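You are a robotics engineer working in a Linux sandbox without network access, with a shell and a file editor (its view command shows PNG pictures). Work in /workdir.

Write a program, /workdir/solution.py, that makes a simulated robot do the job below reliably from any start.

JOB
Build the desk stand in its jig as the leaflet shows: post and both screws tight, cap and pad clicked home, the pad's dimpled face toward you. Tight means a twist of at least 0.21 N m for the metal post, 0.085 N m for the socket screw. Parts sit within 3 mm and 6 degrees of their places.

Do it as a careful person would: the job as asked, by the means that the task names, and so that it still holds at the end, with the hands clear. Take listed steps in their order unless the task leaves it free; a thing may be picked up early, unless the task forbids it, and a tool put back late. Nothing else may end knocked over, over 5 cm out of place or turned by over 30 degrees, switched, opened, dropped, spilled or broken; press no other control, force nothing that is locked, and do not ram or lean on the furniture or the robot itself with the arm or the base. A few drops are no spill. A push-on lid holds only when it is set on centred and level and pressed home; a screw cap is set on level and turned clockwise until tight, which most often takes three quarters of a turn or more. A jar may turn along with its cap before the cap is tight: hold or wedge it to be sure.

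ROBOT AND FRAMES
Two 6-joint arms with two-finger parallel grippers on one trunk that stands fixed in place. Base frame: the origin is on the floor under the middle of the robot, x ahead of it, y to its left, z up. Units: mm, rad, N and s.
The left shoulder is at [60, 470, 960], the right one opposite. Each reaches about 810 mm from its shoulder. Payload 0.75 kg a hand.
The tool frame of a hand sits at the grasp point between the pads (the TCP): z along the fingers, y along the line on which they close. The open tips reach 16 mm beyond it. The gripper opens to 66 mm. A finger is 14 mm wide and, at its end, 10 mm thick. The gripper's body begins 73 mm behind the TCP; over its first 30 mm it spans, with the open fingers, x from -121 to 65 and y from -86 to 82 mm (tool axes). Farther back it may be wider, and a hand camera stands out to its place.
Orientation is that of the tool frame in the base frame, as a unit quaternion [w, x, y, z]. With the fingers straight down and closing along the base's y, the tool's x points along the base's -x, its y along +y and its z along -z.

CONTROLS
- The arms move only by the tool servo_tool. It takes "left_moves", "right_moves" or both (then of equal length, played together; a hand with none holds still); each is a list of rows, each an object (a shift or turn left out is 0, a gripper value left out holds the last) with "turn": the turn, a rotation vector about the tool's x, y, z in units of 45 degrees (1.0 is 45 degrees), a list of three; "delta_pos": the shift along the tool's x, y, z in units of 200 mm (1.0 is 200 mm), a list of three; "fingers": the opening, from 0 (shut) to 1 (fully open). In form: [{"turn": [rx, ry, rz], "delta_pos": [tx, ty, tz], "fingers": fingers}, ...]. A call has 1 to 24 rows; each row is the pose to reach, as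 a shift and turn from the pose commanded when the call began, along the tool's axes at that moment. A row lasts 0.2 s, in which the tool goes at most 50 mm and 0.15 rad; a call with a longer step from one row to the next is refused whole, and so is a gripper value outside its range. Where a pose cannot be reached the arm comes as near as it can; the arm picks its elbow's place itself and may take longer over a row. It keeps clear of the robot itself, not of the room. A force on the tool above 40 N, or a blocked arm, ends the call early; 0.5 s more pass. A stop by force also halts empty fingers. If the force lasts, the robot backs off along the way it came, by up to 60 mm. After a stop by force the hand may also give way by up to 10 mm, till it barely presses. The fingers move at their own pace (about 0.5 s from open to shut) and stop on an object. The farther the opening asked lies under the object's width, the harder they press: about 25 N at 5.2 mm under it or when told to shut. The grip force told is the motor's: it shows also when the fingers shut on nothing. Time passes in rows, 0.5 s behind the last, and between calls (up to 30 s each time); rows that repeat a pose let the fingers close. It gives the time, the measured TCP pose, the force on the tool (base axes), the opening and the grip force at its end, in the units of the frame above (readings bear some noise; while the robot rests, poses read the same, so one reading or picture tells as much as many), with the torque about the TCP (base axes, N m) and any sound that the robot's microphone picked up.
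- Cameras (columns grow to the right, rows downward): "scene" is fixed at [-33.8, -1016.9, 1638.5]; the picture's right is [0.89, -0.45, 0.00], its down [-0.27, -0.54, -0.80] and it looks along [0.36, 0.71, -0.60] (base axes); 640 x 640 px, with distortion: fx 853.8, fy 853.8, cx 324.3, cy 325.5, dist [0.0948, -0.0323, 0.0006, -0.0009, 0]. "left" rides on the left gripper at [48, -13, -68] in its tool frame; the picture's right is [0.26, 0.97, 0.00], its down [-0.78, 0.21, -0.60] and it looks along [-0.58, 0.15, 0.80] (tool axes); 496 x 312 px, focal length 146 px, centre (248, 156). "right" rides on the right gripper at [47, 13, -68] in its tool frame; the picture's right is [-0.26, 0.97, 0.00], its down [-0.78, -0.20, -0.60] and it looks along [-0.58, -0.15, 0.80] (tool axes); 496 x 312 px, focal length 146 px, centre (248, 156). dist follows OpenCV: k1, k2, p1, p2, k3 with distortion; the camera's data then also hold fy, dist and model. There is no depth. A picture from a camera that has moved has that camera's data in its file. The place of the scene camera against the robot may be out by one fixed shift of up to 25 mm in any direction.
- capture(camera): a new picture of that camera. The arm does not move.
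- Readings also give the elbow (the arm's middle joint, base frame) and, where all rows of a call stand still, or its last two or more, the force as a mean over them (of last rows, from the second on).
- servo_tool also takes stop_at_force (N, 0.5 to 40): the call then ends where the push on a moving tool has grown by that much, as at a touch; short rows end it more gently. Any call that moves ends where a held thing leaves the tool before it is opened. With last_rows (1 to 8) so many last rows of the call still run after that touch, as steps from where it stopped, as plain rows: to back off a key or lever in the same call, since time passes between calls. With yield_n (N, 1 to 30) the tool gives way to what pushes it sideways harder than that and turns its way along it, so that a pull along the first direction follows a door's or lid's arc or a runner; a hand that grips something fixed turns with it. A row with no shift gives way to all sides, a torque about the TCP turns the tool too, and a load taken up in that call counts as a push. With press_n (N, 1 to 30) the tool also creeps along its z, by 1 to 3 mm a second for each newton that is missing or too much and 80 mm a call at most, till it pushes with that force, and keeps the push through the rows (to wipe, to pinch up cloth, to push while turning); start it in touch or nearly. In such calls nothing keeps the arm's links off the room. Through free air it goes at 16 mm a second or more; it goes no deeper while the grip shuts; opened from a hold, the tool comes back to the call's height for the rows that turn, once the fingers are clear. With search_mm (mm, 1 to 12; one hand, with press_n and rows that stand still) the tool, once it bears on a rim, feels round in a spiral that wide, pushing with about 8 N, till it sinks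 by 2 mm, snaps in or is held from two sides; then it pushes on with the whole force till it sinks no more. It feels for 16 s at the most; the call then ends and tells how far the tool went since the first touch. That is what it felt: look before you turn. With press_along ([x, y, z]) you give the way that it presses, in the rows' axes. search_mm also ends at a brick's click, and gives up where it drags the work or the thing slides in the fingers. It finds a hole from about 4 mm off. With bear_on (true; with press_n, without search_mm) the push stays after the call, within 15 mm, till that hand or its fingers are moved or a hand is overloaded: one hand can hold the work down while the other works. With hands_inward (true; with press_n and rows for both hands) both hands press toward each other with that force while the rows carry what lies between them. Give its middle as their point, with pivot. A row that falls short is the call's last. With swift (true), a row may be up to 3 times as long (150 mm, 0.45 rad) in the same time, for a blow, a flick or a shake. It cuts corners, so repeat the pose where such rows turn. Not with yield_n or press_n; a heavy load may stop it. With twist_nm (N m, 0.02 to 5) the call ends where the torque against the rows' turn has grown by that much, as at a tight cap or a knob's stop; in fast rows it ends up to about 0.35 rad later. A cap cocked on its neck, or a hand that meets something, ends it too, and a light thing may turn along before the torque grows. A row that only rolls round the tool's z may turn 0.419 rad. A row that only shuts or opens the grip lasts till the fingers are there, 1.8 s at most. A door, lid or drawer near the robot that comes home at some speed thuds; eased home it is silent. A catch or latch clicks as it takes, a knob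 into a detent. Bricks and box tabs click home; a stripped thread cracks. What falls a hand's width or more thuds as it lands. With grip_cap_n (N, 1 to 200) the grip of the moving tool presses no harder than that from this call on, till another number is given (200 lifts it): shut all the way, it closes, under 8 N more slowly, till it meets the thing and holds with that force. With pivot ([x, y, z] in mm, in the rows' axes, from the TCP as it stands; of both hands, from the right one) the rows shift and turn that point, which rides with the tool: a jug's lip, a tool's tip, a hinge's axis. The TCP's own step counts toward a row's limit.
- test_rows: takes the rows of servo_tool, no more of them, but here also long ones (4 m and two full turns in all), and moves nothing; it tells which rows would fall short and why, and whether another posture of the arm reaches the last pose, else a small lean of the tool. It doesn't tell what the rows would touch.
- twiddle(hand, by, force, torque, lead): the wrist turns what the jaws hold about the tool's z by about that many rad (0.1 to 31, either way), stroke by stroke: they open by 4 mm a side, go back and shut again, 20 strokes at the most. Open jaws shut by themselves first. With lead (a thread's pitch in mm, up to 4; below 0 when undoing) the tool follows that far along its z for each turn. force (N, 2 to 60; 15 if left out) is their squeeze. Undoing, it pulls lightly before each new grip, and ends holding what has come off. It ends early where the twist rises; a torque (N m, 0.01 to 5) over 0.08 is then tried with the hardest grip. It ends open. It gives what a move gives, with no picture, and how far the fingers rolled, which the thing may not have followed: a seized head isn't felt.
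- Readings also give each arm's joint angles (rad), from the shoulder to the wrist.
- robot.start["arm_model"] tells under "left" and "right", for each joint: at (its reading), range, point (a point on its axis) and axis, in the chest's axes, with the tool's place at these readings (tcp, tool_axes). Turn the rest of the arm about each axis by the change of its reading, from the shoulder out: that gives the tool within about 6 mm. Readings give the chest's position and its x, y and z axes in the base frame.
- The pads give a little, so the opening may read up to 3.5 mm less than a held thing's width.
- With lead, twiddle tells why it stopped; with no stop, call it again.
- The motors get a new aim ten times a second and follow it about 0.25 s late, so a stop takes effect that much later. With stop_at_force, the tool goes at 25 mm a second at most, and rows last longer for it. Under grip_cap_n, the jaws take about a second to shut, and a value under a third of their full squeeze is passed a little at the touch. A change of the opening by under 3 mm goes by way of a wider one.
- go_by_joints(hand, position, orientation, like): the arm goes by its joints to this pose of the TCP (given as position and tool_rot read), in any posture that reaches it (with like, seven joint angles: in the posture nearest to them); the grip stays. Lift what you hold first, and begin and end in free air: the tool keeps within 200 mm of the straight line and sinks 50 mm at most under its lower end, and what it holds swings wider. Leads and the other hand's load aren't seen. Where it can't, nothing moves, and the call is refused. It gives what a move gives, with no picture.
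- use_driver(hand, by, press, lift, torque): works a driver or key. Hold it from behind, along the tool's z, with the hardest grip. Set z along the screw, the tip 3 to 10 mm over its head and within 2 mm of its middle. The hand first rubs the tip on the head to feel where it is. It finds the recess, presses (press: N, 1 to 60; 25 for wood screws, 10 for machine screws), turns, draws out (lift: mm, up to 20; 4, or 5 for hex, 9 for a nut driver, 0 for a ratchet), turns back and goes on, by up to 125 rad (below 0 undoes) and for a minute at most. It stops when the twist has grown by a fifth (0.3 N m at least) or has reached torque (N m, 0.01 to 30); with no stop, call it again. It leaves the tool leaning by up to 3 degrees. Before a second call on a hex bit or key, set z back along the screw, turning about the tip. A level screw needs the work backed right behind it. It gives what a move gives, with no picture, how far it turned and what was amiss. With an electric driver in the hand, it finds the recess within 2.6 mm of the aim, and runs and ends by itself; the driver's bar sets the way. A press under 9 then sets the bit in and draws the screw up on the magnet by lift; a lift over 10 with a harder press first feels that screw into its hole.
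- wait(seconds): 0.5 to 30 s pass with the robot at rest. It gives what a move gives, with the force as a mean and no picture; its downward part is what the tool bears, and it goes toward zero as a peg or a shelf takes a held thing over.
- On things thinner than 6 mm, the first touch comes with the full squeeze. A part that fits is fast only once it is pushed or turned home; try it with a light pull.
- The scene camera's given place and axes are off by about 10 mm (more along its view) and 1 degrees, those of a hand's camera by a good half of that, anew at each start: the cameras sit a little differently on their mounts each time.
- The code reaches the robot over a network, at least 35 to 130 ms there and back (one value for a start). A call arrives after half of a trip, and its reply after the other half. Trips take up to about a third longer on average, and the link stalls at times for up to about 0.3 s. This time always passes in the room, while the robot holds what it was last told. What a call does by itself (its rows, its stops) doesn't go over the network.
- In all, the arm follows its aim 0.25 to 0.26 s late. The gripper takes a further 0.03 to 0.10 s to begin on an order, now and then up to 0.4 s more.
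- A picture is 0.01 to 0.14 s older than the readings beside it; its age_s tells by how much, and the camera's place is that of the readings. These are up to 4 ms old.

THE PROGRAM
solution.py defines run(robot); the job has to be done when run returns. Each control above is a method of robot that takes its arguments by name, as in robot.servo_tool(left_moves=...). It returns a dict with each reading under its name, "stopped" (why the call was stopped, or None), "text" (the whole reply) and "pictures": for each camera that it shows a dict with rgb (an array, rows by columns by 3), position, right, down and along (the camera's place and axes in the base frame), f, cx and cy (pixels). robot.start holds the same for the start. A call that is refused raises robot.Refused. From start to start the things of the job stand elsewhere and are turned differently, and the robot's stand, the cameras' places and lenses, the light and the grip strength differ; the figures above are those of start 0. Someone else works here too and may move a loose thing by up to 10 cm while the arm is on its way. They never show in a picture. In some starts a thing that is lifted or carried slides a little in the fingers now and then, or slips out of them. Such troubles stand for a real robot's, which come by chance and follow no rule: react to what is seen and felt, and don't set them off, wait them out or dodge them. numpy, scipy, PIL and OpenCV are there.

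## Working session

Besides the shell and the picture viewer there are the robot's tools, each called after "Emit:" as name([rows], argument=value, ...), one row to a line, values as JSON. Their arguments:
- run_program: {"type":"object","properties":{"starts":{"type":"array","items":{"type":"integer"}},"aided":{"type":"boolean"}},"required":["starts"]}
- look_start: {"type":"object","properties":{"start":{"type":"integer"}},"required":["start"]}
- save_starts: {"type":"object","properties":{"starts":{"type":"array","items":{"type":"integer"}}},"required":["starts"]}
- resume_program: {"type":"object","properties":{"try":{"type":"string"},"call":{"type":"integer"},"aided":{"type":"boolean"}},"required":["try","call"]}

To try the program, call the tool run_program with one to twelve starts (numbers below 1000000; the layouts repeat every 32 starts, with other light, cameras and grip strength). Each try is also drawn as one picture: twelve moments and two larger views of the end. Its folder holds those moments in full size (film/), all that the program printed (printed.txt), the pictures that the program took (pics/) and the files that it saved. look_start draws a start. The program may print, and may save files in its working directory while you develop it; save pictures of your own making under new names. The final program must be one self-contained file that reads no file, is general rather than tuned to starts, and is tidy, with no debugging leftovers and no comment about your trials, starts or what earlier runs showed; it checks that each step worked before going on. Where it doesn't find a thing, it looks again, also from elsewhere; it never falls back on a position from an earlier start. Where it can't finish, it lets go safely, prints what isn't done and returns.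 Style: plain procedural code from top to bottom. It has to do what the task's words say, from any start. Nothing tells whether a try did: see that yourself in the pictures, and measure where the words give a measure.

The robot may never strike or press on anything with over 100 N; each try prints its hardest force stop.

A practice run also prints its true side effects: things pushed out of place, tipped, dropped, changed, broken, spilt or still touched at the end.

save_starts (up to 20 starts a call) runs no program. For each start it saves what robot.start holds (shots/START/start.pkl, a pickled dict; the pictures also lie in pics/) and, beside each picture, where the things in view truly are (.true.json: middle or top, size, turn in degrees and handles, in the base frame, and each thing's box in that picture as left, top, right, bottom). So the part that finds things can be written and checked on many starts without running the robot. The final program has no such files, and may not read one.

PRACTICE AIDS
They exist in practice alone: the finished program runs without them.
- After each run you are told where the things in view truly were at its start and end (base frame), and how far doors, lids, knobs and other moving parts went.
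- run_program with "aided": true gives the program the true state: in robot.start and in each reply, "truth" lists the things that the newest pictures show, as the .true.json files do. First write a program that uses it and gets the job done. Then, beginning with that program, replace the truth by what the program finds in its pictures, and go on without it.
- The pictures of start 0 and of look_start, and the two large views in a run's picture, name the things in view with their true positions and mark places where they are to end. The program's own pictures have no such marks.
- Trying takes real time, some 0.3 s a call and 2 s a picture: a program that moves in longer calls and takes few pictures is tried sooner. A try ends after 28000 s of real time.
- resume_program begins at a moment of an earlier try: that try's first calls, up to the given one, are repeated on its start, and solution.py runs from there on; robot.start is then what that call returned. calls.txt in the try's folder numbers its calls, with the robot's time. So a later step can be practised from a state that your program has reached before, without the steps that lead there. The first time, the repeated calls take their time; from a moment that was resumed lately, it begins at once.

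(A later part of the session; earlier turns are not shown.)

```bash
cd /workdir/src; cat p5_finding*.py
```

```text
# ---------------------------------------------------------------- finding

CELL, SURE = 2., .36
GROUNDS, PERCHES = TABLE + np.array([0, 6, 8]), TABLE + np.array([4, 12, 18])
BENCH = (230, 810, -590, 430)
# Where the hands look from: x, y, heading and tilt in degrees.
STATIONS = {
    'right': [(340, -430, 0, 0), (340, -240, -20, 0), (340, -120, 30, 0), (340, 0, 0, 0), (440, -10, 35, 15), (440, -130, -10, 15),
              (520, -130, 20, 30), (440, -280, 20, 15), (540, -280, -15, 30), (640, -350, -25, 18), (650, -480, 25, 18),
              (550, -450, 0, 30), (440, -450, -20, 15)],
    'left': [(340, 340, 0, 0), (340, 190, 20, 0), (340, 60, -30, 0), (340, -30, 0, 0), (440, 0, -35, 15), (520, 50, -20, 30),
             (440, 130, 10, 15), (540, 180, 15, 30), (550, 330, 0, 30), (440, 320, -10, 15)]}
ACROSS = np.arange(-130, -49, 2.) * DEG
# How the tones (mat, dark, unlike all round it, and a constant) speak for a thing: on its top and round its foot.
TONES = dict.fromkeys(('foot', 'dome', 'sleeve', 'collar', 'cap', 'holder', 'pad'), ((0, 1, 0, 0), (0, -1, 0, 0)))
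TONES.update(dict.fromkeys(FIXTURES, ((-1, -1, 0, 1), (1, 0, 0, -1))))
TONES.update(dict.fromkeys(('post', 'weight', 'nylon', 'cup'), ((-1, -1, 0, 1), (0, -1, 0, 0))))
TONES.update(arm=((-1, 0, 0, 1), (1, 0, 0, -1)), screw=((0, 0, 3, 0), (0, -1, -1, 0)))


def recall(view):
    """Sets the arm's readings back to those of an earlier view and gives the camera's pose."""
    set_joints(view['hand'], view['joints'])
    return locate_camera(view['hand'])[0]


def tones_of(view):
    """For each pixel: how much it is mat, dark, and a small spot unlike its surroundings."""
    colour = cv2.GaussianBlur(view['rgb'].astype(np.float32), (0, 0), .6)
    green = (colour[..., 1] - colour[..., 0]) / (colour[..., 1] + 15)
    mat = view['free'] & (green > .25) & (colour[..., 1] > 70)
    mat_green, mat_light = (np.median(green[mat]), np.median(colour[mat, 1])) if mat.sum() > 300 else (.5, 160)
    dark = np.clip((.8 - colour[..., 1] / mat_light) / .25, 0, 1)
    usual = cv2.medianBlur(view['rgb'], 21)
    mat = np.clip(2 * green / mat_green - .6, 0, 1) * (1 - dark)
    odd = (np.clip(4 * abs(colour - usual).max(2) / (usual[..., 1] + mat_light / 4), 0, 1) * (1 - mat)).astype(np.float32)
    ends = [np.round(10 * np.array([np.cos(a), np.sin(a)])).astype(int) for a in np.arange(0, 180, 11.25) * DEG]
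    strokes = [cv2.line(np.zeros((21, 21), np.uint8), (10 - end).tolist(), (10 + end).tolist(), 1) for end in ends]
    spot = odd - np.max([cv2.morphologyEx(odd, cv2.MORPH_OPEN, stroke) for stroke in strokes], axis=0)
    return np.dstack([mat, dark, spot * (usual[..., 1] > .6 * mat_light), view['free']]).astype(np.float32)


def unexplained(view):
    """What a view shows beyond the known things: tones, with the plates passing for mat, and the rays through both ends of each edge."""
    camera, tones, shown = recall(view), tones_of(view), np.ones(view['free'].shape, np.uint8)

    def paint(image, name, solid, value):
        ahead = apply(invert(camera) @ pose_of(name), outline_of([solid]))
        if (ahead[:, 2] > 15).any():
            cv2.fillConvexPoly(image, cv2.convexHull(project(view, ahead[ahead[:, 2] > 15]).round().astype(np.int32)), value)
        return image

    for name in FIXTURES if 'rack' in things else ():
        tones[..., 0] = paint(tones[..., 0].copy(), name, SHAPES[name][0], 1)
    for name in things:
        for solid in SHAPES[kind_of(name)][name in FIXTURES:]:
            paint(shown, name, solid, 0)
    shown = cv2.erode(shown, np.ones((3, 3)))
    tones[..., 3] *= shown
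    rows, columns = np.nonzero(view['edges'].any(2) * shown)
    double = view['edges'][rows, columns] @ [1, 1j]
    pixels = np.array([np.c_[columns - k * np.sin(np.angle(double) / 2), rows + k * np.cos(np.angle(double) / 2)] for k in (0, 1)])
    rays = np.dstack([(pixels - view['centre']) / view['f'], np.ones(pixels.shape[:2])]) @ camera[:3, :3].T
    return dict(view, camera=camera, tones=(255 * tones.clip(0, 1)).astype(np.uint8), strengths=abs(double),
                slopes=rays[..., :2] @ [1, 1j] / np.maximum(-rays[..., 2], .05))


def plan_views(views, box, blur):
    views = [unexplained(view) for view in views]
    return functools.cache(lambda height: plan_view(views, height, box, blur))


def plan_view(views, height, box, blur):
    """The views' edges, as doubled angles, and their tones, laid on a level plane and averaged."""
    xs, ys = np.arange(box[0], box[1], CELL), np.arange(box[2], box[3], CELL)
    grid = np.dstack([*np.meshgrid(xs, ys, indexing='ij'), np.full((len(xs), len(ys)), height)]).astype(np.float32)
    edges, tones, cover = 0, 0, 1e-3
    for view in views:
        camera = view['camera']
        drop = np.float32(camera[2, 3] - height)
        start, end = camera[:2, 3] @ [1, 1j] + drop * view['slopes']
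        i, j = ((start.real - box[0]) / CELL).round().astype(int), ((start.imag - box[2]) / CELL).round().astype(int)
        on = (i >= 0) & (i < len(xs)) & (j >= 0) & (j < len(ys))
        marks = (view['strengths'] * (end - start) ** 2 / (abs(end - start) * CELL + 1e-9))[on]
        laid = np.dstack([np.bincount((i * len(ys) + j)[on], part, grid.size // 3).reshape(grid.shape[:2])
                          for part in (marks.real, marks.imag)]).astype(np.float32)
        ahead = apply(invert(camera).astype(np.float32), grid)
        shown = cv2.remap(view['tones'], *project(view, ahead).astype(np.float32).transpose(2, 0, 1), cv2.INTER_LINEAR) / np.float32(255)
        weight = shown[..., 3:] * np.clip(drop / np.linalg.norm(ahead, axis=2, keepdims=True), 0, 1) ** 4
        edges, tones, cover = edges + weight * widened(laid, blur / CELL), tones + weight * shown[..., :3], cover + weight
    return np.dstack([edges / (cover + .1), tones / (cover + [0, 0, .15])]).astype(np.float16)


@functools.cache
def template(kind, lying):
    """What a kind of thing shows in plan views: level edges with their weights, points on its top, points round its foot."""
    solids, radius, lie = SHAPES[kind], BALL[kind][1], LYING[kind] if lying else np.eye(4)
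    points, ways = edge_points(solids, apply(invert(lie), FREE * UP), max(2., radius / 9))
    eyes = apply(invert(lie), np.array([(150 * np.cos(a), 150 * np.sin(a), 300) for a in np.arange(6) * 60 * DEG]))
    weights = np.mean([~hidden(solids, points, eye, -.15) for eye in eyes], axis=0) ** 2
    points, ways = apply(lie, points), ways @ lie[:3, :3].T
    keep = (weights > .1) & (abs(ways[:, 2]) < .5)
    span, heights = np.linspace(-radius - 7, radius + 7, 41), np.arange(.5, top_of(kind, lie))
    floor = np.c_[np.repeat(span, 41), np.tile(span, 41), np.zeros(41 * 41)] + middle_of(kind, lie) * [1, 1, 0]
    away = np.array([clearance(solids, apply(invert(lie), floor + height * UP)) for height in heights])
    tops = (floor + np.outer(((away < 0) * heights[:, None]).max(0) + .5, UP))[away.min(0) < -min(1, heights[-1] / 4)]
    around = floor[(away.min(0) > 3) & (away.min(0) < 5 + radius / 12)]
    return (points[keep], ways[keep] @ [1, 1j, 0], weights[keep] / weights[keep].sum(),
            tops[::len(tops) // 25 + 1], around[::len(around) // 25 + 1])


def sightings(kind, plans, box, yaws, base=TABLE, count=4, lying=False):
    """The free places in a box where a kind of thing fits the plan views best: (merit, pose)."""
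    points, ways, weights, tops, around = template(kind, lying)
    border, shape = int(2 * BALL[kind][1] / CELL) + 8, plans(TABLE).shape[:2]

    @functools.cache
    def padded(height, layer):
        plan = plans(height).astype(np.float32)
        image = plan[..., layer] if layer < 2 else plan[..., 2:] @ np.float32(TONES[kind][layer - 2][:3]) + TONES[kind][layer - 2][3]
        return np.pad(image, border)

    def add(merit, points, yaw, layer, shares):
        cells = (points @ rot_z(yaw).T / CELL).round().astype(int) + border
        for (i, j, _), height, share in zip(cells, np.round((base + points[:, 2]) / 3) * 3, np.broadcast_to(shares, len(points))):
            cv2.scaleAdd(padded(height, layer)[i:i + shape[0], j:j + shape[1]], share, merit, merit)

    best, best_yaw = np.full(shape, -1, np.float32), np.zeros(shape)
    for yaw in yaws:
        merit = np.zeros(shape, np.float32)
        double = weights * (ways * np.exp(1j * yaw)) ** 2
        add(merit, points, yaw, 0, double.real)
        add(merit, points, yaw, 1, double.imag)
        add(merit, tops, yaw, 2, .3 / len(tops))
        add(merit, around, yaw, 3, .3 / len(around))
        best_yaw[merit > best] = yaw
        best = np.maximum(best, merit)
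    best[cv2.blur(mat_in(plans), (border, border)) < .15] = -1
    found = []
    for _ in range(80):
        i, j = np.unravel_index(best.argmax(), shape)
        pose = at(box[0] + i * CELL, box[2] + j * CELL, base, best_yaw[i, j]) @ (LYING[kind] if lying else np.eye(4))
        if (ground(middle_of(kind, pose)) == base or base in PERCHES) and has_room(kind, pose):
            found.append((best[i, j], pose))
        cv2.circle(best, (int(j), int(i)), 7, -1, -1)
        if len(found) == count:
            break
    return found


def mat_in(plans):
    return plans(TABLE)[..., 2].astype(np.float32)


def ground(point):
    """The height of the table or of the plate that lies at a point."""
    for name in FIXTURES:
        plate = SHAPES[name][0]
        if name in things and clearance([plate], apply(invert(pose_of(name)), point) * [1, 1, 0]) < 1.5:
            return TABLE + plate[4]
    return TABLE


def grounded(name, pose):
    """The pose in which a part rests on the ground at its place."""
    pose = levelled(name, pose)
    return raised(pose, ground(middle_of(name, pose)) - apply(pose, OUTLINE[kind_of(name)])[:, 2].min())


def has_room(name, pose):
    """Whether a thing at a pose stays clear of all other known things; a part may lie over a plate, or round a peg of its board."""
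    points = np.vstack([apply(pose, OUTLINE[kind_of(name)]), middle_of(name, pose)])
    points[:, 2] = np.maximum(points[:, 2], TABLE + (2.5 if name in FIXTURES else 9.5))
    return room_round(points[:-1], [name]).min() > -2 and room_round(points[-1:], [name, 'tray', 'board'])[0] > -2


def refine(views, names, least=.3):
    for view in views:
        recall(view)
        for name in names:
            track(view, name, least)


def find_jig(views):
    box, found = (230, 620, -400, 220), []
    for view in views:
        if view['middling']:
            found += [(*best, recall(view)) for best in sightings('jig', plan_views([view], box, 5), box, ACROSS[::2], count=1)]
    _, pose, camera = max(found, key=lambda best: best[0])
    put('jig', None, pose, spread(20, .1, .1, 5))
    refine(sorted(views, key=lambda view: np.linalg.norm(recall(view)[:2, 3] - camera[:2, 3])), ['jig'], .35)


def find_fixtures(plans):
    find_leaflet(mat_in(plans))
    for name in FIXTURES[1:]:
        put(name, None, sightings(name, plans, BENCH, ACROSS, count=1)[0][1], spread(4, .1, .1, 2))


def find_leaflet(mat):
    cells, found = np.dstack(np.mgrid[-125:126, -125:126, :1][..., 0]) * CELL, []
    for yaw in np.arange(-105, -74) * DEG:
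        local = cells @ rot_z(yaw)
        away = clearance([block(0, 50, -1, 1, 420, 100)], local)
        inside, rim = away < 0, (away > 0) & (away < 12) & (local[..., 1] < 30)
        merit = cv2.filter2D(mat, -1, rim / rim.sum() - inside / inside.sum())
        i, j = np.unravel_index(merit.argmax(), merit.shape)
        found.append((merit[i, j], at(BENCH[0] + i * CELL, BENCH[2] + j * CELL, TABLE, yaw)))
    state['leaflet'] = max(found, key=lambda best: best[0])[1]


def backing(name, pose, views, doubt=(2.5, 5)):
    """How well the nearest views bear out a part at a pose, give or take a doubt."""
    supports = []
    for view in sorted(views, key=lambda view: np.linalg.norm(recall(view)[:3, 3] - pose[:3, 3])):
        found = match(view, recall(view), name, pose, shift_doubt(name, pose, *doubt))
        supports += [found['support']] if found else []
        if len(supports) == 4:
            break
    return sum(supports) / max(len(supports), min(len(views), 2))


def likely_poses(name, views, plans, box, fallen=False):
    """The places where the views show a loose part, from the best on: (merit, pose). A fallen one may be perched on something."""
    kind = kind_of(name)
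    things.pop(name, None)
    counts = (12, 12, 10) if kind == 'screw' else (5,) if not fallen else (4, 2, 2) if kind in SMALL else (4, 2, 2, 2, 2, 2)
    found = [(merit + 1.5 * backing(name, pose, views, (2.5, 5, 4 if base in PERCHES else .1)), pose)
             for lying in {False, fallen and kind in LYING} for base, count in zip([*GROUNDS, *PERCHES], counts)
             for merit, pose in sightings(kind, plans, box, [0] if kind in ROUND and not lying else ANY_WAY, base, count, lying)]
    ranked = []
    for merit, pose in sorted(found, key=lambda best: -best[0]):
        if all(apart(name, pose, name, other) > 12 for _, other in ranked):
            ranked.append((merit, pose))
    return ranked


def apart(name, pose, other, other_pose):
    return np.linalg.norm((middle_of(name, pose) - middle_of(other, other_pose))[:2])


def share_out(names, views, plans):
    """Gives parts that look alike the places that fit them best in all."""
    def worth(choice):
        pairs = itertools.combinations([(name, pose) for name, (_, pose) in zip(names, choice)], 2)
        return sum(merit for merit, _ in choice) - sum(apart(*a, *b) < 38 for a, b in pairs) * FREE

    choices = itertools.product(*[likely_poses(name, views, plans, BENCH) for name in names])
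    for name, (_, pose) in zip(names, max(choices, key=worth, default=())):
        put_loose(name, pose)


def tour(hand, stations, heights):
    """Takes a view from each station, at the first of some heights that is free."""
    park(OTHER[hand])
    views = []
    for x, y, heading, tilt in stations:
        poses = [within_reach(hand, tool_pose((x, y, height), heading * DEG, tilt * DEG), 584) for height in heights]
        for T in [T for T in poses if can_be_at(hand, T)][:1]:
            travel(hand, T, gap=OPENING)
            views.append(dict(snapshot(hand), middling=x < 400 and abs(y) < 130))
            track_all(views[-1], None)
    return views


def can_be_at(hand, T):
    return joints_allow(hand, T) and arm_room(hand, [T], OPENING)[0] > 8


def peek(point, aside):
    """Takes a hand to a close look at a point, from aside by an angle. Gives that view in a list, or no view."""
    choices = []
    for hand, turn, tilt, back in itertools.product(HANDS, np.arange(-120, 121, 30) * DEG, np.arange(0, 49, 12) * DEG, (25, 50, 80, 120)):
        out = point - SHOULDER[hand]
        cost = back / 25 + (tilt / .5) ** 2 + ((turn - aside) / .5) ** 2 + np.linalg.norm(out) / 100
        choices.append((cost, hand, tool_pose(point, np.arctan2(out[1], out[0]) + turn, tilt) @ at(z=-back)))
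    for cost, hand, T in sorted(choices, key=lambda choice: choice[0]):
        if can_be_at(hand, T) and room_round(np.linspace(apply(T, MOUNT[hand][:3, 3]), point, 20)[:-4]).min() > 0:
            park(OTHER[hand])
            travel(hand, T, gap=OPENING)
            view = snapshot(hand)
            track_all(view, None)
            return [view]
    return []


def lies_like(name, pose):
    """A pose, and for a part that can fall over the ways it may stand or lie at that place."""
    if kind_of(name) not in LYING:
        return [pose]
    middle = middle_of(name, pose)
    place = at(*middle[:2], ground(middle))
    return [pose, place] + [place @ at(yaw=yaw) @ LYING[kind_of(name)] for yaw in ANY_WAY[::4]]


def seen_close(name, guesses, height=.1):
    """Looks closely from two sides at a place where a part may be in one of some poses. Keeps the pose that the views bear out."""
    point = np.r_[middle_of(name, guesses[0])[:2], max(top_of(name, pose) for pose in guesses)]
    views, small = peek(point, -.6) + peek(point, .6), kind_of(name) in SMALL
    if views:
        pose = max(guesses, key=lambda pose: backing(name, pose, views, (4, 10, height)))
        put_loose(name, pose, height if height > 1 else 3 if small else 5)
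        refine(views, [name])
        pose, flat = pose_of(name), grounded(name, pose_of(name))
        low = (pose - flat)[2, 3] < 12 if small else (pose - flat)[2, 3] < 3.5 and lean_of(name, pose) < ASKEW
        if height < 1 and low and has_room(name, flat):
            put_loose(name, flat)
            refine(views, [name])
        toned = kind_of(name) != 'nylon' or has_its_tone(views[-1], name, .27)
        if not toned or backing(name, pose_of(name), views, (1, 2, height)) < SURE or height < 1 and not has_room(name, pose_of(name)):
            del things[name]
    take_reply(state['reply'])
    return name in things


def survey():
    """Looks over the bench with both hands and finds everything on it. The screws are so small that they need a close look."""
    things.clear()
    places = find_things([view for hand in HANDS for view in tour(hand, STATIONS[hand], [975])])[:10]
    take_reply(state['reply'])
    empty = []
    for name in SCREWS:
        while places and not seen_close(name, lies_like(name, places[0])):
            empty.append(places.pop(0))
        del places[:1]
    state['lost'].update(zip([name for name in SCREWS if name not in things], empty))


def find_things(views):
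    """Places the fixtures and the larger parts. Gives the likely places of the screws."""
    find_jig(views)
    find_fixtures(plan_views(views, BENCH, 2.5))
    refine(views, FIXTURES, .35)
    put('pad', 'rack', at(z=9), spread(1.5, .3, 1, 1.5))
    for k, number in enumerate('12'):
        put('weight' + number, 'tray', at(-47.5 + 95 * k, 0, 16), spread(.6, .2, .1, 0))
        put('nylon' + number, 'board', at(BOARD_POSTS[k], 0, 16), spread(.4, .2, .1, 0))
        put('cup' + number, 'board', at(BOARD_POSTS[k + 2], 0, 16), spread(.5, .2, .1, 0))
    plans = plan_views(views, BENCH, 2)
    for names in (('dome', 'foot'), ('sleeve', 'post', 'collar', 'cap'), ('arm', 'holder')):
        share_out(names, views, plans)
    refine(views, list(things))
    plans = plan_views(views, BENCH, 1.6)
    state['mat'] = mat_in(plans)
    for name in NAMES[len(FIXTURES):]:
        if name in things and things[name]['on'] is None:
            cells = (apply(pose_of(name), OUTLINE[kind_of(name)])[:, :2] - BENCH[::2]) / CELL
            cv2.fillConvexPoly(state['mat'], cv2.convexHull(cells[:, ::-1].round().astype(np.int32)), 1)
    return [pose for _, pose in likely_poses(SCREWS[0], views, plans, BENCH)]
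```

```bash
cd /workdir/src; sed -n 1,400p p6_handling.py
```

```text
# ---------------------------------------------------------------- choosing a grip

ALL_ROUND, TAB_IN_VIEW, LENGTHWISE, CROSSWISE = range(24), range(1, 12), (0, 12), (6, 18)
# Where a part may be pinched: along it, the fingertips' height on it, its width there, the headings, the cost.
GRIPS = {
    'foot': [(0, 16, 15.6, TAB_IN_VIEW, 0), (0, 16, 15.6, ALL_ROUND, 4)],
    'weight': [(0, .3, 56, ALL_ROUND, 0)],
    'dome': [(0, 25, 39, ALL_ROUND, 0)],
    'post': [(0, 63, 32, ALL_ROUND, 0), (0, 91, 21.2, ALL_ROUND, 1)],
    'sleeve': [(0, 59, 40, ALL_ROUND, 0)],
    'collar': [(0, 3, 42, ALL_ROUND, 0), (50, 19, 10.2, ALL_ROUND, 30)],
    'cap': [(0, 2, 39.2, ALL_ROUND, 0)],
    'nylon': [(0, -6, 24, ALL_ROUND, 0), (0, -2.5, 24, ALL_ROUND, 1), (0, .3, 24, ALL_ROUND, 3)],
    'arm': [(35, 2, 17.5, LENGTHWISE, 0), (89, 19, 10.2, ALL_ROUND, 30)],
    'cup': [(0, .6, 22, ALL_ROUND, 0)],
    'screw': [(0, 12, 9.6, ALL_ROUND, 0)],
    'holder': [(34, 17, 17.5, LENGTHWISE, 0), (0, 2, 24, ALL_ROUND, 2), (34, 17, 24, CROSSWISE, 3), (34, 20, 26, ALL_ROUND, 30)],
    'pad': [(0, 90, 8, LENGTHWISE, 0), (0, 70, 8, LENGTHWISE, 1)],
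}
LYING_GRIPS = {'post': [(-3, 9, 32, LENGTHWISE, 0)], 'sleeve': [(0, 13, 40, LENGTHWISE, 0)],
               'screw': [(6, .8, 9.6, LENGTHWISE, 0), (.2, .8, 18.5, CROSSWISE, 6)]}
SQUEEZE = {'nylon': 7.8}
# A block that is pinched askew may turn in the fingers as far as its narrow side.
NARROWEST = {'holder': 17.5}
# Where each part ends: on what, where on it, how far above that its way is free, and where it begins to fit closely.
SEATS = {
    'foot': ('jig', at(z=8), 5, 5),
    'weight1': ('foot', at(z=4), 48, 31),
    'weight2': ('foot', at(z=10), 42, 25),
    'dome': ('foot', at(z=4), 48, 18.5),
    'post': ('foot', at(z=42), 10, 10),
    'sleeve': ('post', at(), 111, 81),
    'collar': ('post', at(z=81.7), 30, 30),
    'cap': ('post', at(z=102), 9, 9),
    'nylon1': ('collar', at(50, 0, 12), 19, 19),
    'arm': ('collar', at(50, 0, 14), 17, 17),
    'cup1': ('arm', at(z=13.3), 4.4, 4.4),
    'nylon2': ('arm', at(89, 0, 13.3), 19, 19),
    'screw1': ('cup1', at(z=.2), 6, 5.7),
    'holder': ('arm', at(89, 0, 15.3), 17, 17),
    'cup2': ('holder', at(z=13.3), 4.4, 4.4),
    'screw2': ('cup2', at(z=.2), 6, 5.7),
    'pad': ('holder', at(34, 0, 11.5), 20.5, 20.5),
}
HEADINGS = np.arange(0, 360, 15) * DEG
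TILTS = np.array([0, 6, 12, 18, 24, 30, 36, 42, 48, 55, 62, -12, -24, -36]) * DEG
RELAY_COST = 5
# How much wider than a part the fingers open: as a rule, and where room is short.
SPARES = (18, 8)


def seat_of(name):
    """Where a part is to end, turned as the jig is."""
    base, place = SEATS[name][:2]
    T, jig = pose_of(base) @ place, pose_of('jig')
    if name in FORKS:
        way = apply(jig, FORKS[name]) - T[:3, 3]
        return at(*T[:3, 3], np.arctan2(way[1], way[0]))
    return T @ at(yaw=yaw_of(jig) - yaw_of(T))


def lift_for(name):
    return 45 if name == 'pad' else 25


@functools.cache
def grips_of(kind, lying):
    """The tool's poses on a part, its widths and the costs, in rows that differ only by a turn about the part's axis."""
    grips, widths, costs = [], [], []
    for along, tips, width, headings, cost in (LYING_GRIPS if lying else GRIPS)[kind]:
        fingers = np.vstack([finger_points(FINGER_POINTS, side, width + 4) for side in (-1, 1)])
        for tilt, ahead in itertools.product(TILTS, HEADINGS[list(headings)] if lying else [0]):
            point = np.array([along, 0, tips + 6.8 * np.cos(tilt) + 4.3 * abs(np.sin(tilt))])
            grips.append([at(yaw=turn) @ invert(LYING[kind]) @ tool_pose(point, ahead, tilt) if lying else tool_pose(point, turn, tilt)
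                          for turn in HEADINGS])
            widths.append(width)
            costs.append([cost + (tilt / .5) ** 2 if (lying or k in headings) and clearance(SHAPES[kind], apply(grip, fingers)).min() > 0
                          else FREE for k, grip in enumerate(grips[-1])])
    return np.array(grips), widths, np.array(costs)


def grips_on(name):
    return grips_of(kind_of(name), kind_of(name) in LYING and is_lying(pose_of(name)))


def resting(name):
    """How a part lies: level, unless it is clearly askew."""
    pose = pose_of(name)
    return pose if lean_of(name, pose) > ASKEW and kind_of(name) not in SMALL and name not in state['built'] else levelled(name, pose)


def closing_lines(name):
    return (resting(name) @ grips_on(name)[0])[..., :3, 1]


def grip_room(name, hand, poses, gap, lift):
    return np.minimum(*(arm_room(hand, [raised(T, up) for T in poses], min(OPENING, gap), [name]) for up in (0, lift)))


def efforts(name, pose, lift=25, spares=SPARES):
    """For each hand and grip, what it costs to hold a part at a pose and to lift it from there; FREE where it can't."""
    grips, widths, own = grips_on(name)
    costs = np.full((len(HANDS), *own.shape), FREE)
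    for h, hand in enumerate(HANDS):
        for row, poses in enumerate(pose @ grips):
            able = [k for k, T in enumerate(poses)
                    if own[row, k] < FREE and abs(T[2, 1]) < .3 and joints_allow(hand, T) and joints_allow(hand, raised(T, lift))]
            for narrow, spare in enumerate(spares):
                room = grip_room(name, hand, poses[able], widths[row] + spare, lift) if able else []
                for k, free in zip(able, room):
                    q, far = joints_for(hand, poses[k]), max(0, stretch(hand, poses[k]) - 545)
                    if free > -5 * narrow:
                        costs[h, row, k] = ((q[5] / 2.2) ** 2 + (q[3] / .8) ** 2 + (far / 25) ** 2 + 8 * abs(poses[k, 2, 1])
                                            + (6 / (free + 1) if free > 0 else 6 - 8 * free) + 6 * narrow)
                able = [k for k, free in zip(able, room) if -10 < free <= 0]
    return costs


def best_way(name, taking, giving=0., precise=True):
    """The cheapest hand and grip for a carry. A round part may arrive at any turn; a precise carry wants a view from above."""
    grips, widths, own = grips_on(name)
    giving = giving + np.zeros_like(taking)
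    if precise:
        eyes = (grips @ MOUNT['right'])[..., :3, 3]
        giving += own + (np.arctan2(np.hypot(eyes[..., 0], eyes[..., 1]), eyes[..., 2]) / .7) ** 2
    taking = taking + (0 if precise else np.minimum(own, 2 + own / 8))
    total = taking + (giving.min(2, keepdims=True) if kind_of(name) in ROUND else giving)
    h, row, k = np.unravel_index(total.argmin(), total.shape)
    turn = HEADINGS[giving[h, row].argmin()] - HEADINGS[k] if kind_of(name) in ROUND else 0
    return {'cost': total[h, row, k], 'hand': HANDS[h], 'grip': grips[row, k], 'width': widths[row], 'turn': turn, 'spot': None}


def cheapest(name, ways):
    way = min(ways, key=lambda way: way['cost'])
    if way['cost'] >= FREE / 2:
        raise RuntimeError('no grip reaches the ' + name)
    return way


def free_spots(name):
    """Places on the mat, clear of everything, that lie well for one hand or for both."""
    kind = kind_of(name)
    points = np.array([(x, y, TABLE + 9) for x in range(260, 540, 15) for y in range(-450, 400, 15)], float)
    radius = 22 + np.hypot(*(apply(resting(name), OUTLINE[kind]) - middle_of(name, resting(name)))[:, :2].T).max()
    cells = ((points[:, :2] - BENCH[::2]) / CELL).astype(int)
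    mat = cv2.blur(state['mat'], (int(radius),) * 2)[tuple(cells.T)]
    points = points[(mat > .8) & (room_round(points, [name]) > radius - 7) & (room_round(points - 8 * UP, [name]) > 8)]
    far = np.array([np.maximum(np.hypot(*(points - SHOULDER[hand])[:, :2].T), 400) for hand in HANDS])
    spots = []
    for order_of_merit in (far[0], far[1], far.max(0), far.max(0), far.max(0)):
        apart = [p for p in points[np.argsort(order_of_merit)] if all(np.linalg.norm(p - other) > 70 for other in spots)]
        spots += apart[:1]
    return [at(x, y, TABLE) for x, y, _ in spots]


def relay(name, taking, spot, onward):
    """The way to a spot on the mat, with the cost of going on from there."""
    there = efforts(name, spot, lift_for(name))
    way = best_way(name, taking, there, False)
    return dict(way, spot=spot, cost=way['cost'] / 2 + RELAY_COST + onward(there))


def plan_raising(name):
    """The way to stand a fallen part up, or else to lay it so that this can be done."""
    taking, spots = efforts(name, resting(name)), free_spots(name)
    standing = [efforts(name, spot) for spot in spots]
    ways = [dict(best_way(name, taking, there, False), spot=spot) for spot, there in zip(spots, standing)]
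    if all(way['cost'] > 3 * RELAY_COST for way in ways):
        ways += [relay(name, taking, spot @ at(yaw=yaw) @ LYING[kind_of(name)],
                       lambda there: best_way(name, there, np.min(standing, axis=0), False)['cost'])
                 for spot in spots[:3] for yaw in HEADINGS[::2]]
    return cheapest(name, ways or [{'cost': FREE}])


def plan_carry(name, direct=False, aside=False):
    """The way to take a part to its seat, or else to a spot from which that goes better."""
    kind = kind_of(name)
    if kind in LYING and is_lying(pose_of(name)):
        return plan_raising(name)
    taking, lowest = efforts(name, resting(name), lift_for(name)), SEATS[name][3] - 8 if kind == 'nylon' else 2
    taking += 8 * sum(abs(closing_lines(name) @ line) > .9 for missed, line in state['missed'] if missed == name)
    giving = 0 if aside else efforts(name, raised(seat_of(name), lowest), SEATS[name][2] + 10 - lowest, [7])
    ways = [best_way(name, taking, FREE if aside else giving)]
    if ways[0]['cost'] > (FREE / 2 if direct else RELAY_COST + (9 if kind == 'nylon' else 5)) and name != 'pad':
        ways += [relay(name, taking, spot @ at(yaw=yaw) @ at(*-BALL[kind][0][:2]), lambda there: best_way(name, there, giving)['cost'])
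                 for spot in free_spots(name) for yaw in ([0] if kind in ROUND else HEADINGS[::3])]
    return cheapest(name, ways)


# ---------------------------------------------------------------- handling

HOVER, DRAG = 3., 40.
LIGHT, FIRM = 2.8, 3.6
# Where a part is tried on its seat, round by round: strides along the line of sight, where the doubt is greatest, and across it.
PECKS = (((0, 0), (0, 0), (1, 0), (-1, 0)),
         ((0, 0), (.5, .8), (-.5, -.8), (-.5, .8), (.5, -.8)),
         ((0, 0), (2, 0), (-2, 0), (1.5, .8), (-1.5, -.8), (1.5, -.8), (-1.5, .8), (0, 1.6), (0, -1.6)))
STRIDES = {'screw': 1, 'pad': 1.7}
CREEP, SLIDE = np.array([.5, .1, .5, .5 * DEG, 3 * DEG, .5 * DEG]), np.array([2.5, .1, 2.5, 1.5 * DEG, 7 * DEG, 4 * DEG])


def grip_pose(name, way, height=0.):
    return within_reach(way['hand'], raised(resting(name) @ way['grip'], height))


def approach(name, way, lenience=0.):
    """Brings the open hand over a part. Gives whether the part is there."""
    hand, loose, was = way['hand'], things[name]['on'] is None, pose_of(name)
    least = (.25 if not loose else SURE if kind_of(name) in SMALL else .3) - lenience
    clear = top_of(name, was) - apply(grip_pose(name, way), PINCH)[2] + 7
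    spare = max(np.linspace(*SPARES, 5), key=lambda spare: min(
        spare / 2, np.round(grip_room(name, hand, [grip_pose(name, way, 6)], way['width'] + spare, 19)[0])))
    park(OTHER[hand])
    travel(hand, grip_pose(name, way, clear + 30), gap=min(OPENING, way['width'] + spare))
    for side, turn in ((2.5, 2), (6, 10)):
        if loose:
            loosen_on_ground(name, side, turn)
        before = middle_of(name, pose_of(name))
        support = look(hand, name)
        if support > least or not loose:
            break
    if side > 5 and np.linalg.norm(middle_of(name, pose_of(name)) - before) > 8:
        return False
    if support > .15:
        move(hand, grip_pose(name, way, clear + 6), pace=20)
        closer = look(hand, name)
        support = np.clip(support, closer, closer + .1)
    return support > least


def grasp(name, way):
    """Takes the fingers down round a part and shuts them."""
    hand, slack = way['hand'], .65 if kind_of(name) in SMALL else 1.1
    height = pose_of(hand)[2, 3] - grip_pose(name, way)[2, 3]
    move(hand, grip_pose(name, way, height - 4), grip_pose(name, way, 3), pace=12)
    look(hand, name)
    settle(hand, grip_pose(name, way), PINCH, 1.2 * slack, slack, 5)
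    if kind_of(name) == 'nylon' and pose_of(name)[2, 3] < ground(pose_of(name)[:3, 3]) + 2:
        bear_down(hand, LIGHT, 2)
        relax(hand)
    for _ in range(3):
        set_gap(hand, 0, SQUEEZE.get(kind_of(name), 200))
        if gap_of(hand) < way['width'] + .5:
            break
    if not NARROWEST.get(name, way['width']) - 5 < gap_of(hand) < way['width'] + 4:
        state['missed'].append((name, pose_of(hand)[:3, 1]))
        open_and_rise(hand, way['width'])
        if name not in state['built']:
            lose(name, False)
        raise RuntimeError('the fingers missed the ' + name)


def pick(name, way):
    """Grasps a part and lifts it. The fingers centre it between them and set it upright in that direction."""
    hand, grip = way['hand'], way['grip']
    grasp(name, way)
    state['origin'] = dict(way, turn=0, spot=resting(name))
    hand_over(name, hand)
    things[name]['width'] = NARROWEST.get(name, way['width'])
    pinch = at(*apply(grip, PINCH), np.arctan2(-grip[0, 1], grip[1, 1]))
    loosen(name, np.array([.7, 2, .4, 2 * DEG, 1.5 * DEG, 2 * DEG]), pinch)
    pin(name, pinch, hand, invert(grip) @ pinch, np.array([FREE, .2, FREE, .7 * DEG, FREE, FREE]))
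    loosen(name, spread(0, 0, 7 * (kind_of(name) == 'nylon'), 14 * (name in NARROWEST) * abs(np.sin(2 * yaw_of(pinch)))), pinch)
    move(hand, within_reach(hand, raised(pose_of(hand), lift_for(name))), pace=10)
    look_at_load(hand)


def look_at_load(hand, jolt=1.):
    """Looks how the held part lies in the fingers. It creeps a little with each jolt, and with a full one it may have slid.

    Gives whether it shows about as well as at first.
    """
    name, view = held_by(hand), snapshot(hand)
    pinch = invert(things[name]['pose']) @ frame(p=PINCH)
    loosen(name, jolt * CREEP, pinch)
    loosen(name, spread(0, 0, 0, jolt * {'foot': 4, 'collar': 2}.get(name, 0)), frame(p=pinch[:3, 3]))
    if jolt == 1 and name not in SCREWS:
        cov, unmoved = state['cov'].copy(), support_of(view, name, FREE)
        loosen(name, SLIDE, pinch)
        if support_of(view, name, FREE) < unmoved + .05:
            state['cov'] = cov
        else:
            things[name]['gauged'] = False
    support = track_all(view, name)
    things[name]['gauged'] = True
    return support > max(.25, .6 * things[name].setdefault('support', support))


def watch_load(hand, jolt=1.):
    if not look_at_load(hand, jolt) and held_by(hand) in ('collar', *FORKS):
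        raise RuntimeError('the ' + held_by(hand) + ' has swung round in the fingers')


def bear_down(hand, push, way, held_up=0.):
    """Sinks by a way at most, until the hand is held up by a push. Gives the mm of command by which it is held up."""
    floor = apply(pose_of(hand), PINCH)[2] - way
    while held_up < push / STIFFNESS and way > 0:
        step = min(way + 1.5, 2 + push / STIFFNESS - held_up, 6)
        held_up += step - sink(hand, step)
        way = apply(pose_of(hand), PINCH)[2] - floor
    return held_up


def open_and_rise(hand, width):
    set_gap(hand, min(OPENING, width + 14))
    move(hand, within_reach(hand, raised(pose_of(hand), 35)), pace=12)


def set_down(name, way, detour=0):
    """Puts the held part on its spot. The pad has to find the slots of its rack."""
    hand, spot, clear = way['hand'], way['spot'], lift_for(name) - 22

    def over(height):
        return within_reach(hand, raised(spot, height) @ at(yaw=way['turn']) @ invert(things[name]['pose']))

    travel(hand, over(lift_for(name) + detour))
    look_at_load(hand)
    for aside in (0, 1.5, -1.5, 3, -3) if name == 'pad' else (0,):
        move(hand, over(clear + 5), pace=10)
        settle(hand, over(clear) @ at(y=aside), PINCH, 1 if name == 'pad' else 3, 1.5, 3)
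        bear_down(hand, LIGHT, 12)
        if pose_of(name)[2, 3] < spot[2, 3] + clear - 7:
            glide(hand, over(1) @ at(y=aside))
            break
    flat = levelled(name, pose_of(name))
    put_loose(name, raised(flat, spot[2, 3] - flat[2, 3]))
    open_and_rise(hand, way['width'])
    look(hand, name)


def drag_rack(steps):
    """Draws the rack a step nearer by its pad, or pushes it a step back."""
    way = cheapest('pad', [best_way('pad', efforts('pad', resting('pad')))])
    hand = way['hand']
    approach('pad', way)
    grasp('pad', way)
    state['drags'] += steps
    start, pull = pose_of(hand), at(*-steps * DRAG * pose_of('rack')[:3, 1])
    move(hand, raised(start, 4), raised(pull @ start, 4), raised(pull @ start, 1), pace=5)
    things['rack']['pose'] = at(*(pose_of(hand) - start)[:2, 3]) @ things['rack']['pose']
    loosen_on_ground('rack', 3, 3)
    loosen('pad', spread(1.5, .3, 1, 1))
    open_and_rise(hand, way['width'])
    look(hand, 'pad')


def is_hemmed_in(name):
    """Whether a part is hard to get at behind the rack, and the rack has room to give way."""
    x, y, _ = apply(invert(pose_of('rack')), pose_of(name)[:3, 3])
    plate = apply(pose_of('rack') @ at(y=-DRAG), outline_of(SHAPES['rack'][:1]))
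    return abs(x) < 150 and y > 25 and room_round(plate, ['rack', 'pad']).min() > 2 and efforts(name, resting(name)).min() > 7


def make_room(name):
    """Draws the rack away from a part behind it. Before the pad leaves it, the rack goes back to within a step of its place."""
    while state['drags'] < 2 and is_hemmed_in(name):
        drag_rack(1)
    if name == 'pad' and state['drags'] > 1:
        drag_rack(-1)


def over_seat(name, height):
    """The tool's pose that has the held part at a height over its seat; a round part keeps the turn that it has."""
    return seat_of(name) @ at(z=height, yaw=state['turn']) @ invert(things[name]['pose'])


def above_seat(name):
    seat = seat_of(name)
    return rot_z(yaw_of(seat)) @ apply(invert(seat), pose_of(name)[:3, 3])


def bring(name, way):
    hand, (_, _, free, close) = way['hand'], SEATS[name]
    state.update(turn=way['turn'], play=0)
    travel(hand, within_reach(hand, over_seat(name, free + 25)))
    if name != 'pad':
        may_have_shifted()
    watch_load(hand)
    move(hand, over_seat(name, free + 9), pace=10)
    watch_load(hand, .3)
    if free > close + 10:
        move(hand, over_seat(name, free + 4), over_seat(name, close + 7), pace=8)
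        watch_load(hand, .3)


def may_have_shifted():
    """The stand has play in its nest, the collar turns on the post, and the arm and the holder swing in their forks."""
    for name, deviations in (('foot', spread(.3, 0, .05, .3)), ('collar', spread(.1, .1, .4, 1.2))):
        if name in state['built']:
            loosen(name, deviations)
    for name in FORKS:
        if name in state['built']:
            base, place = SEATS[name][:2]
            loosen(name, spread(.3, .15, .3, .8), invert(things[name]['pose']) @ at(*FORKS[name]))
            pin(name, at(z=7), base, place @ at(z=7, yaw=yaw_of(invert(pose_of(base)) @ pose_of(name))), spread(.6, FREE, FREE, FREE))


def line_up(name, hand, shift):
    """Holds the part just over its seat, where the shoulder alone will swing it in."""
    spot, (_, _, free, close) = things[name]['pose'][:3, 3], SEATS[name]
```

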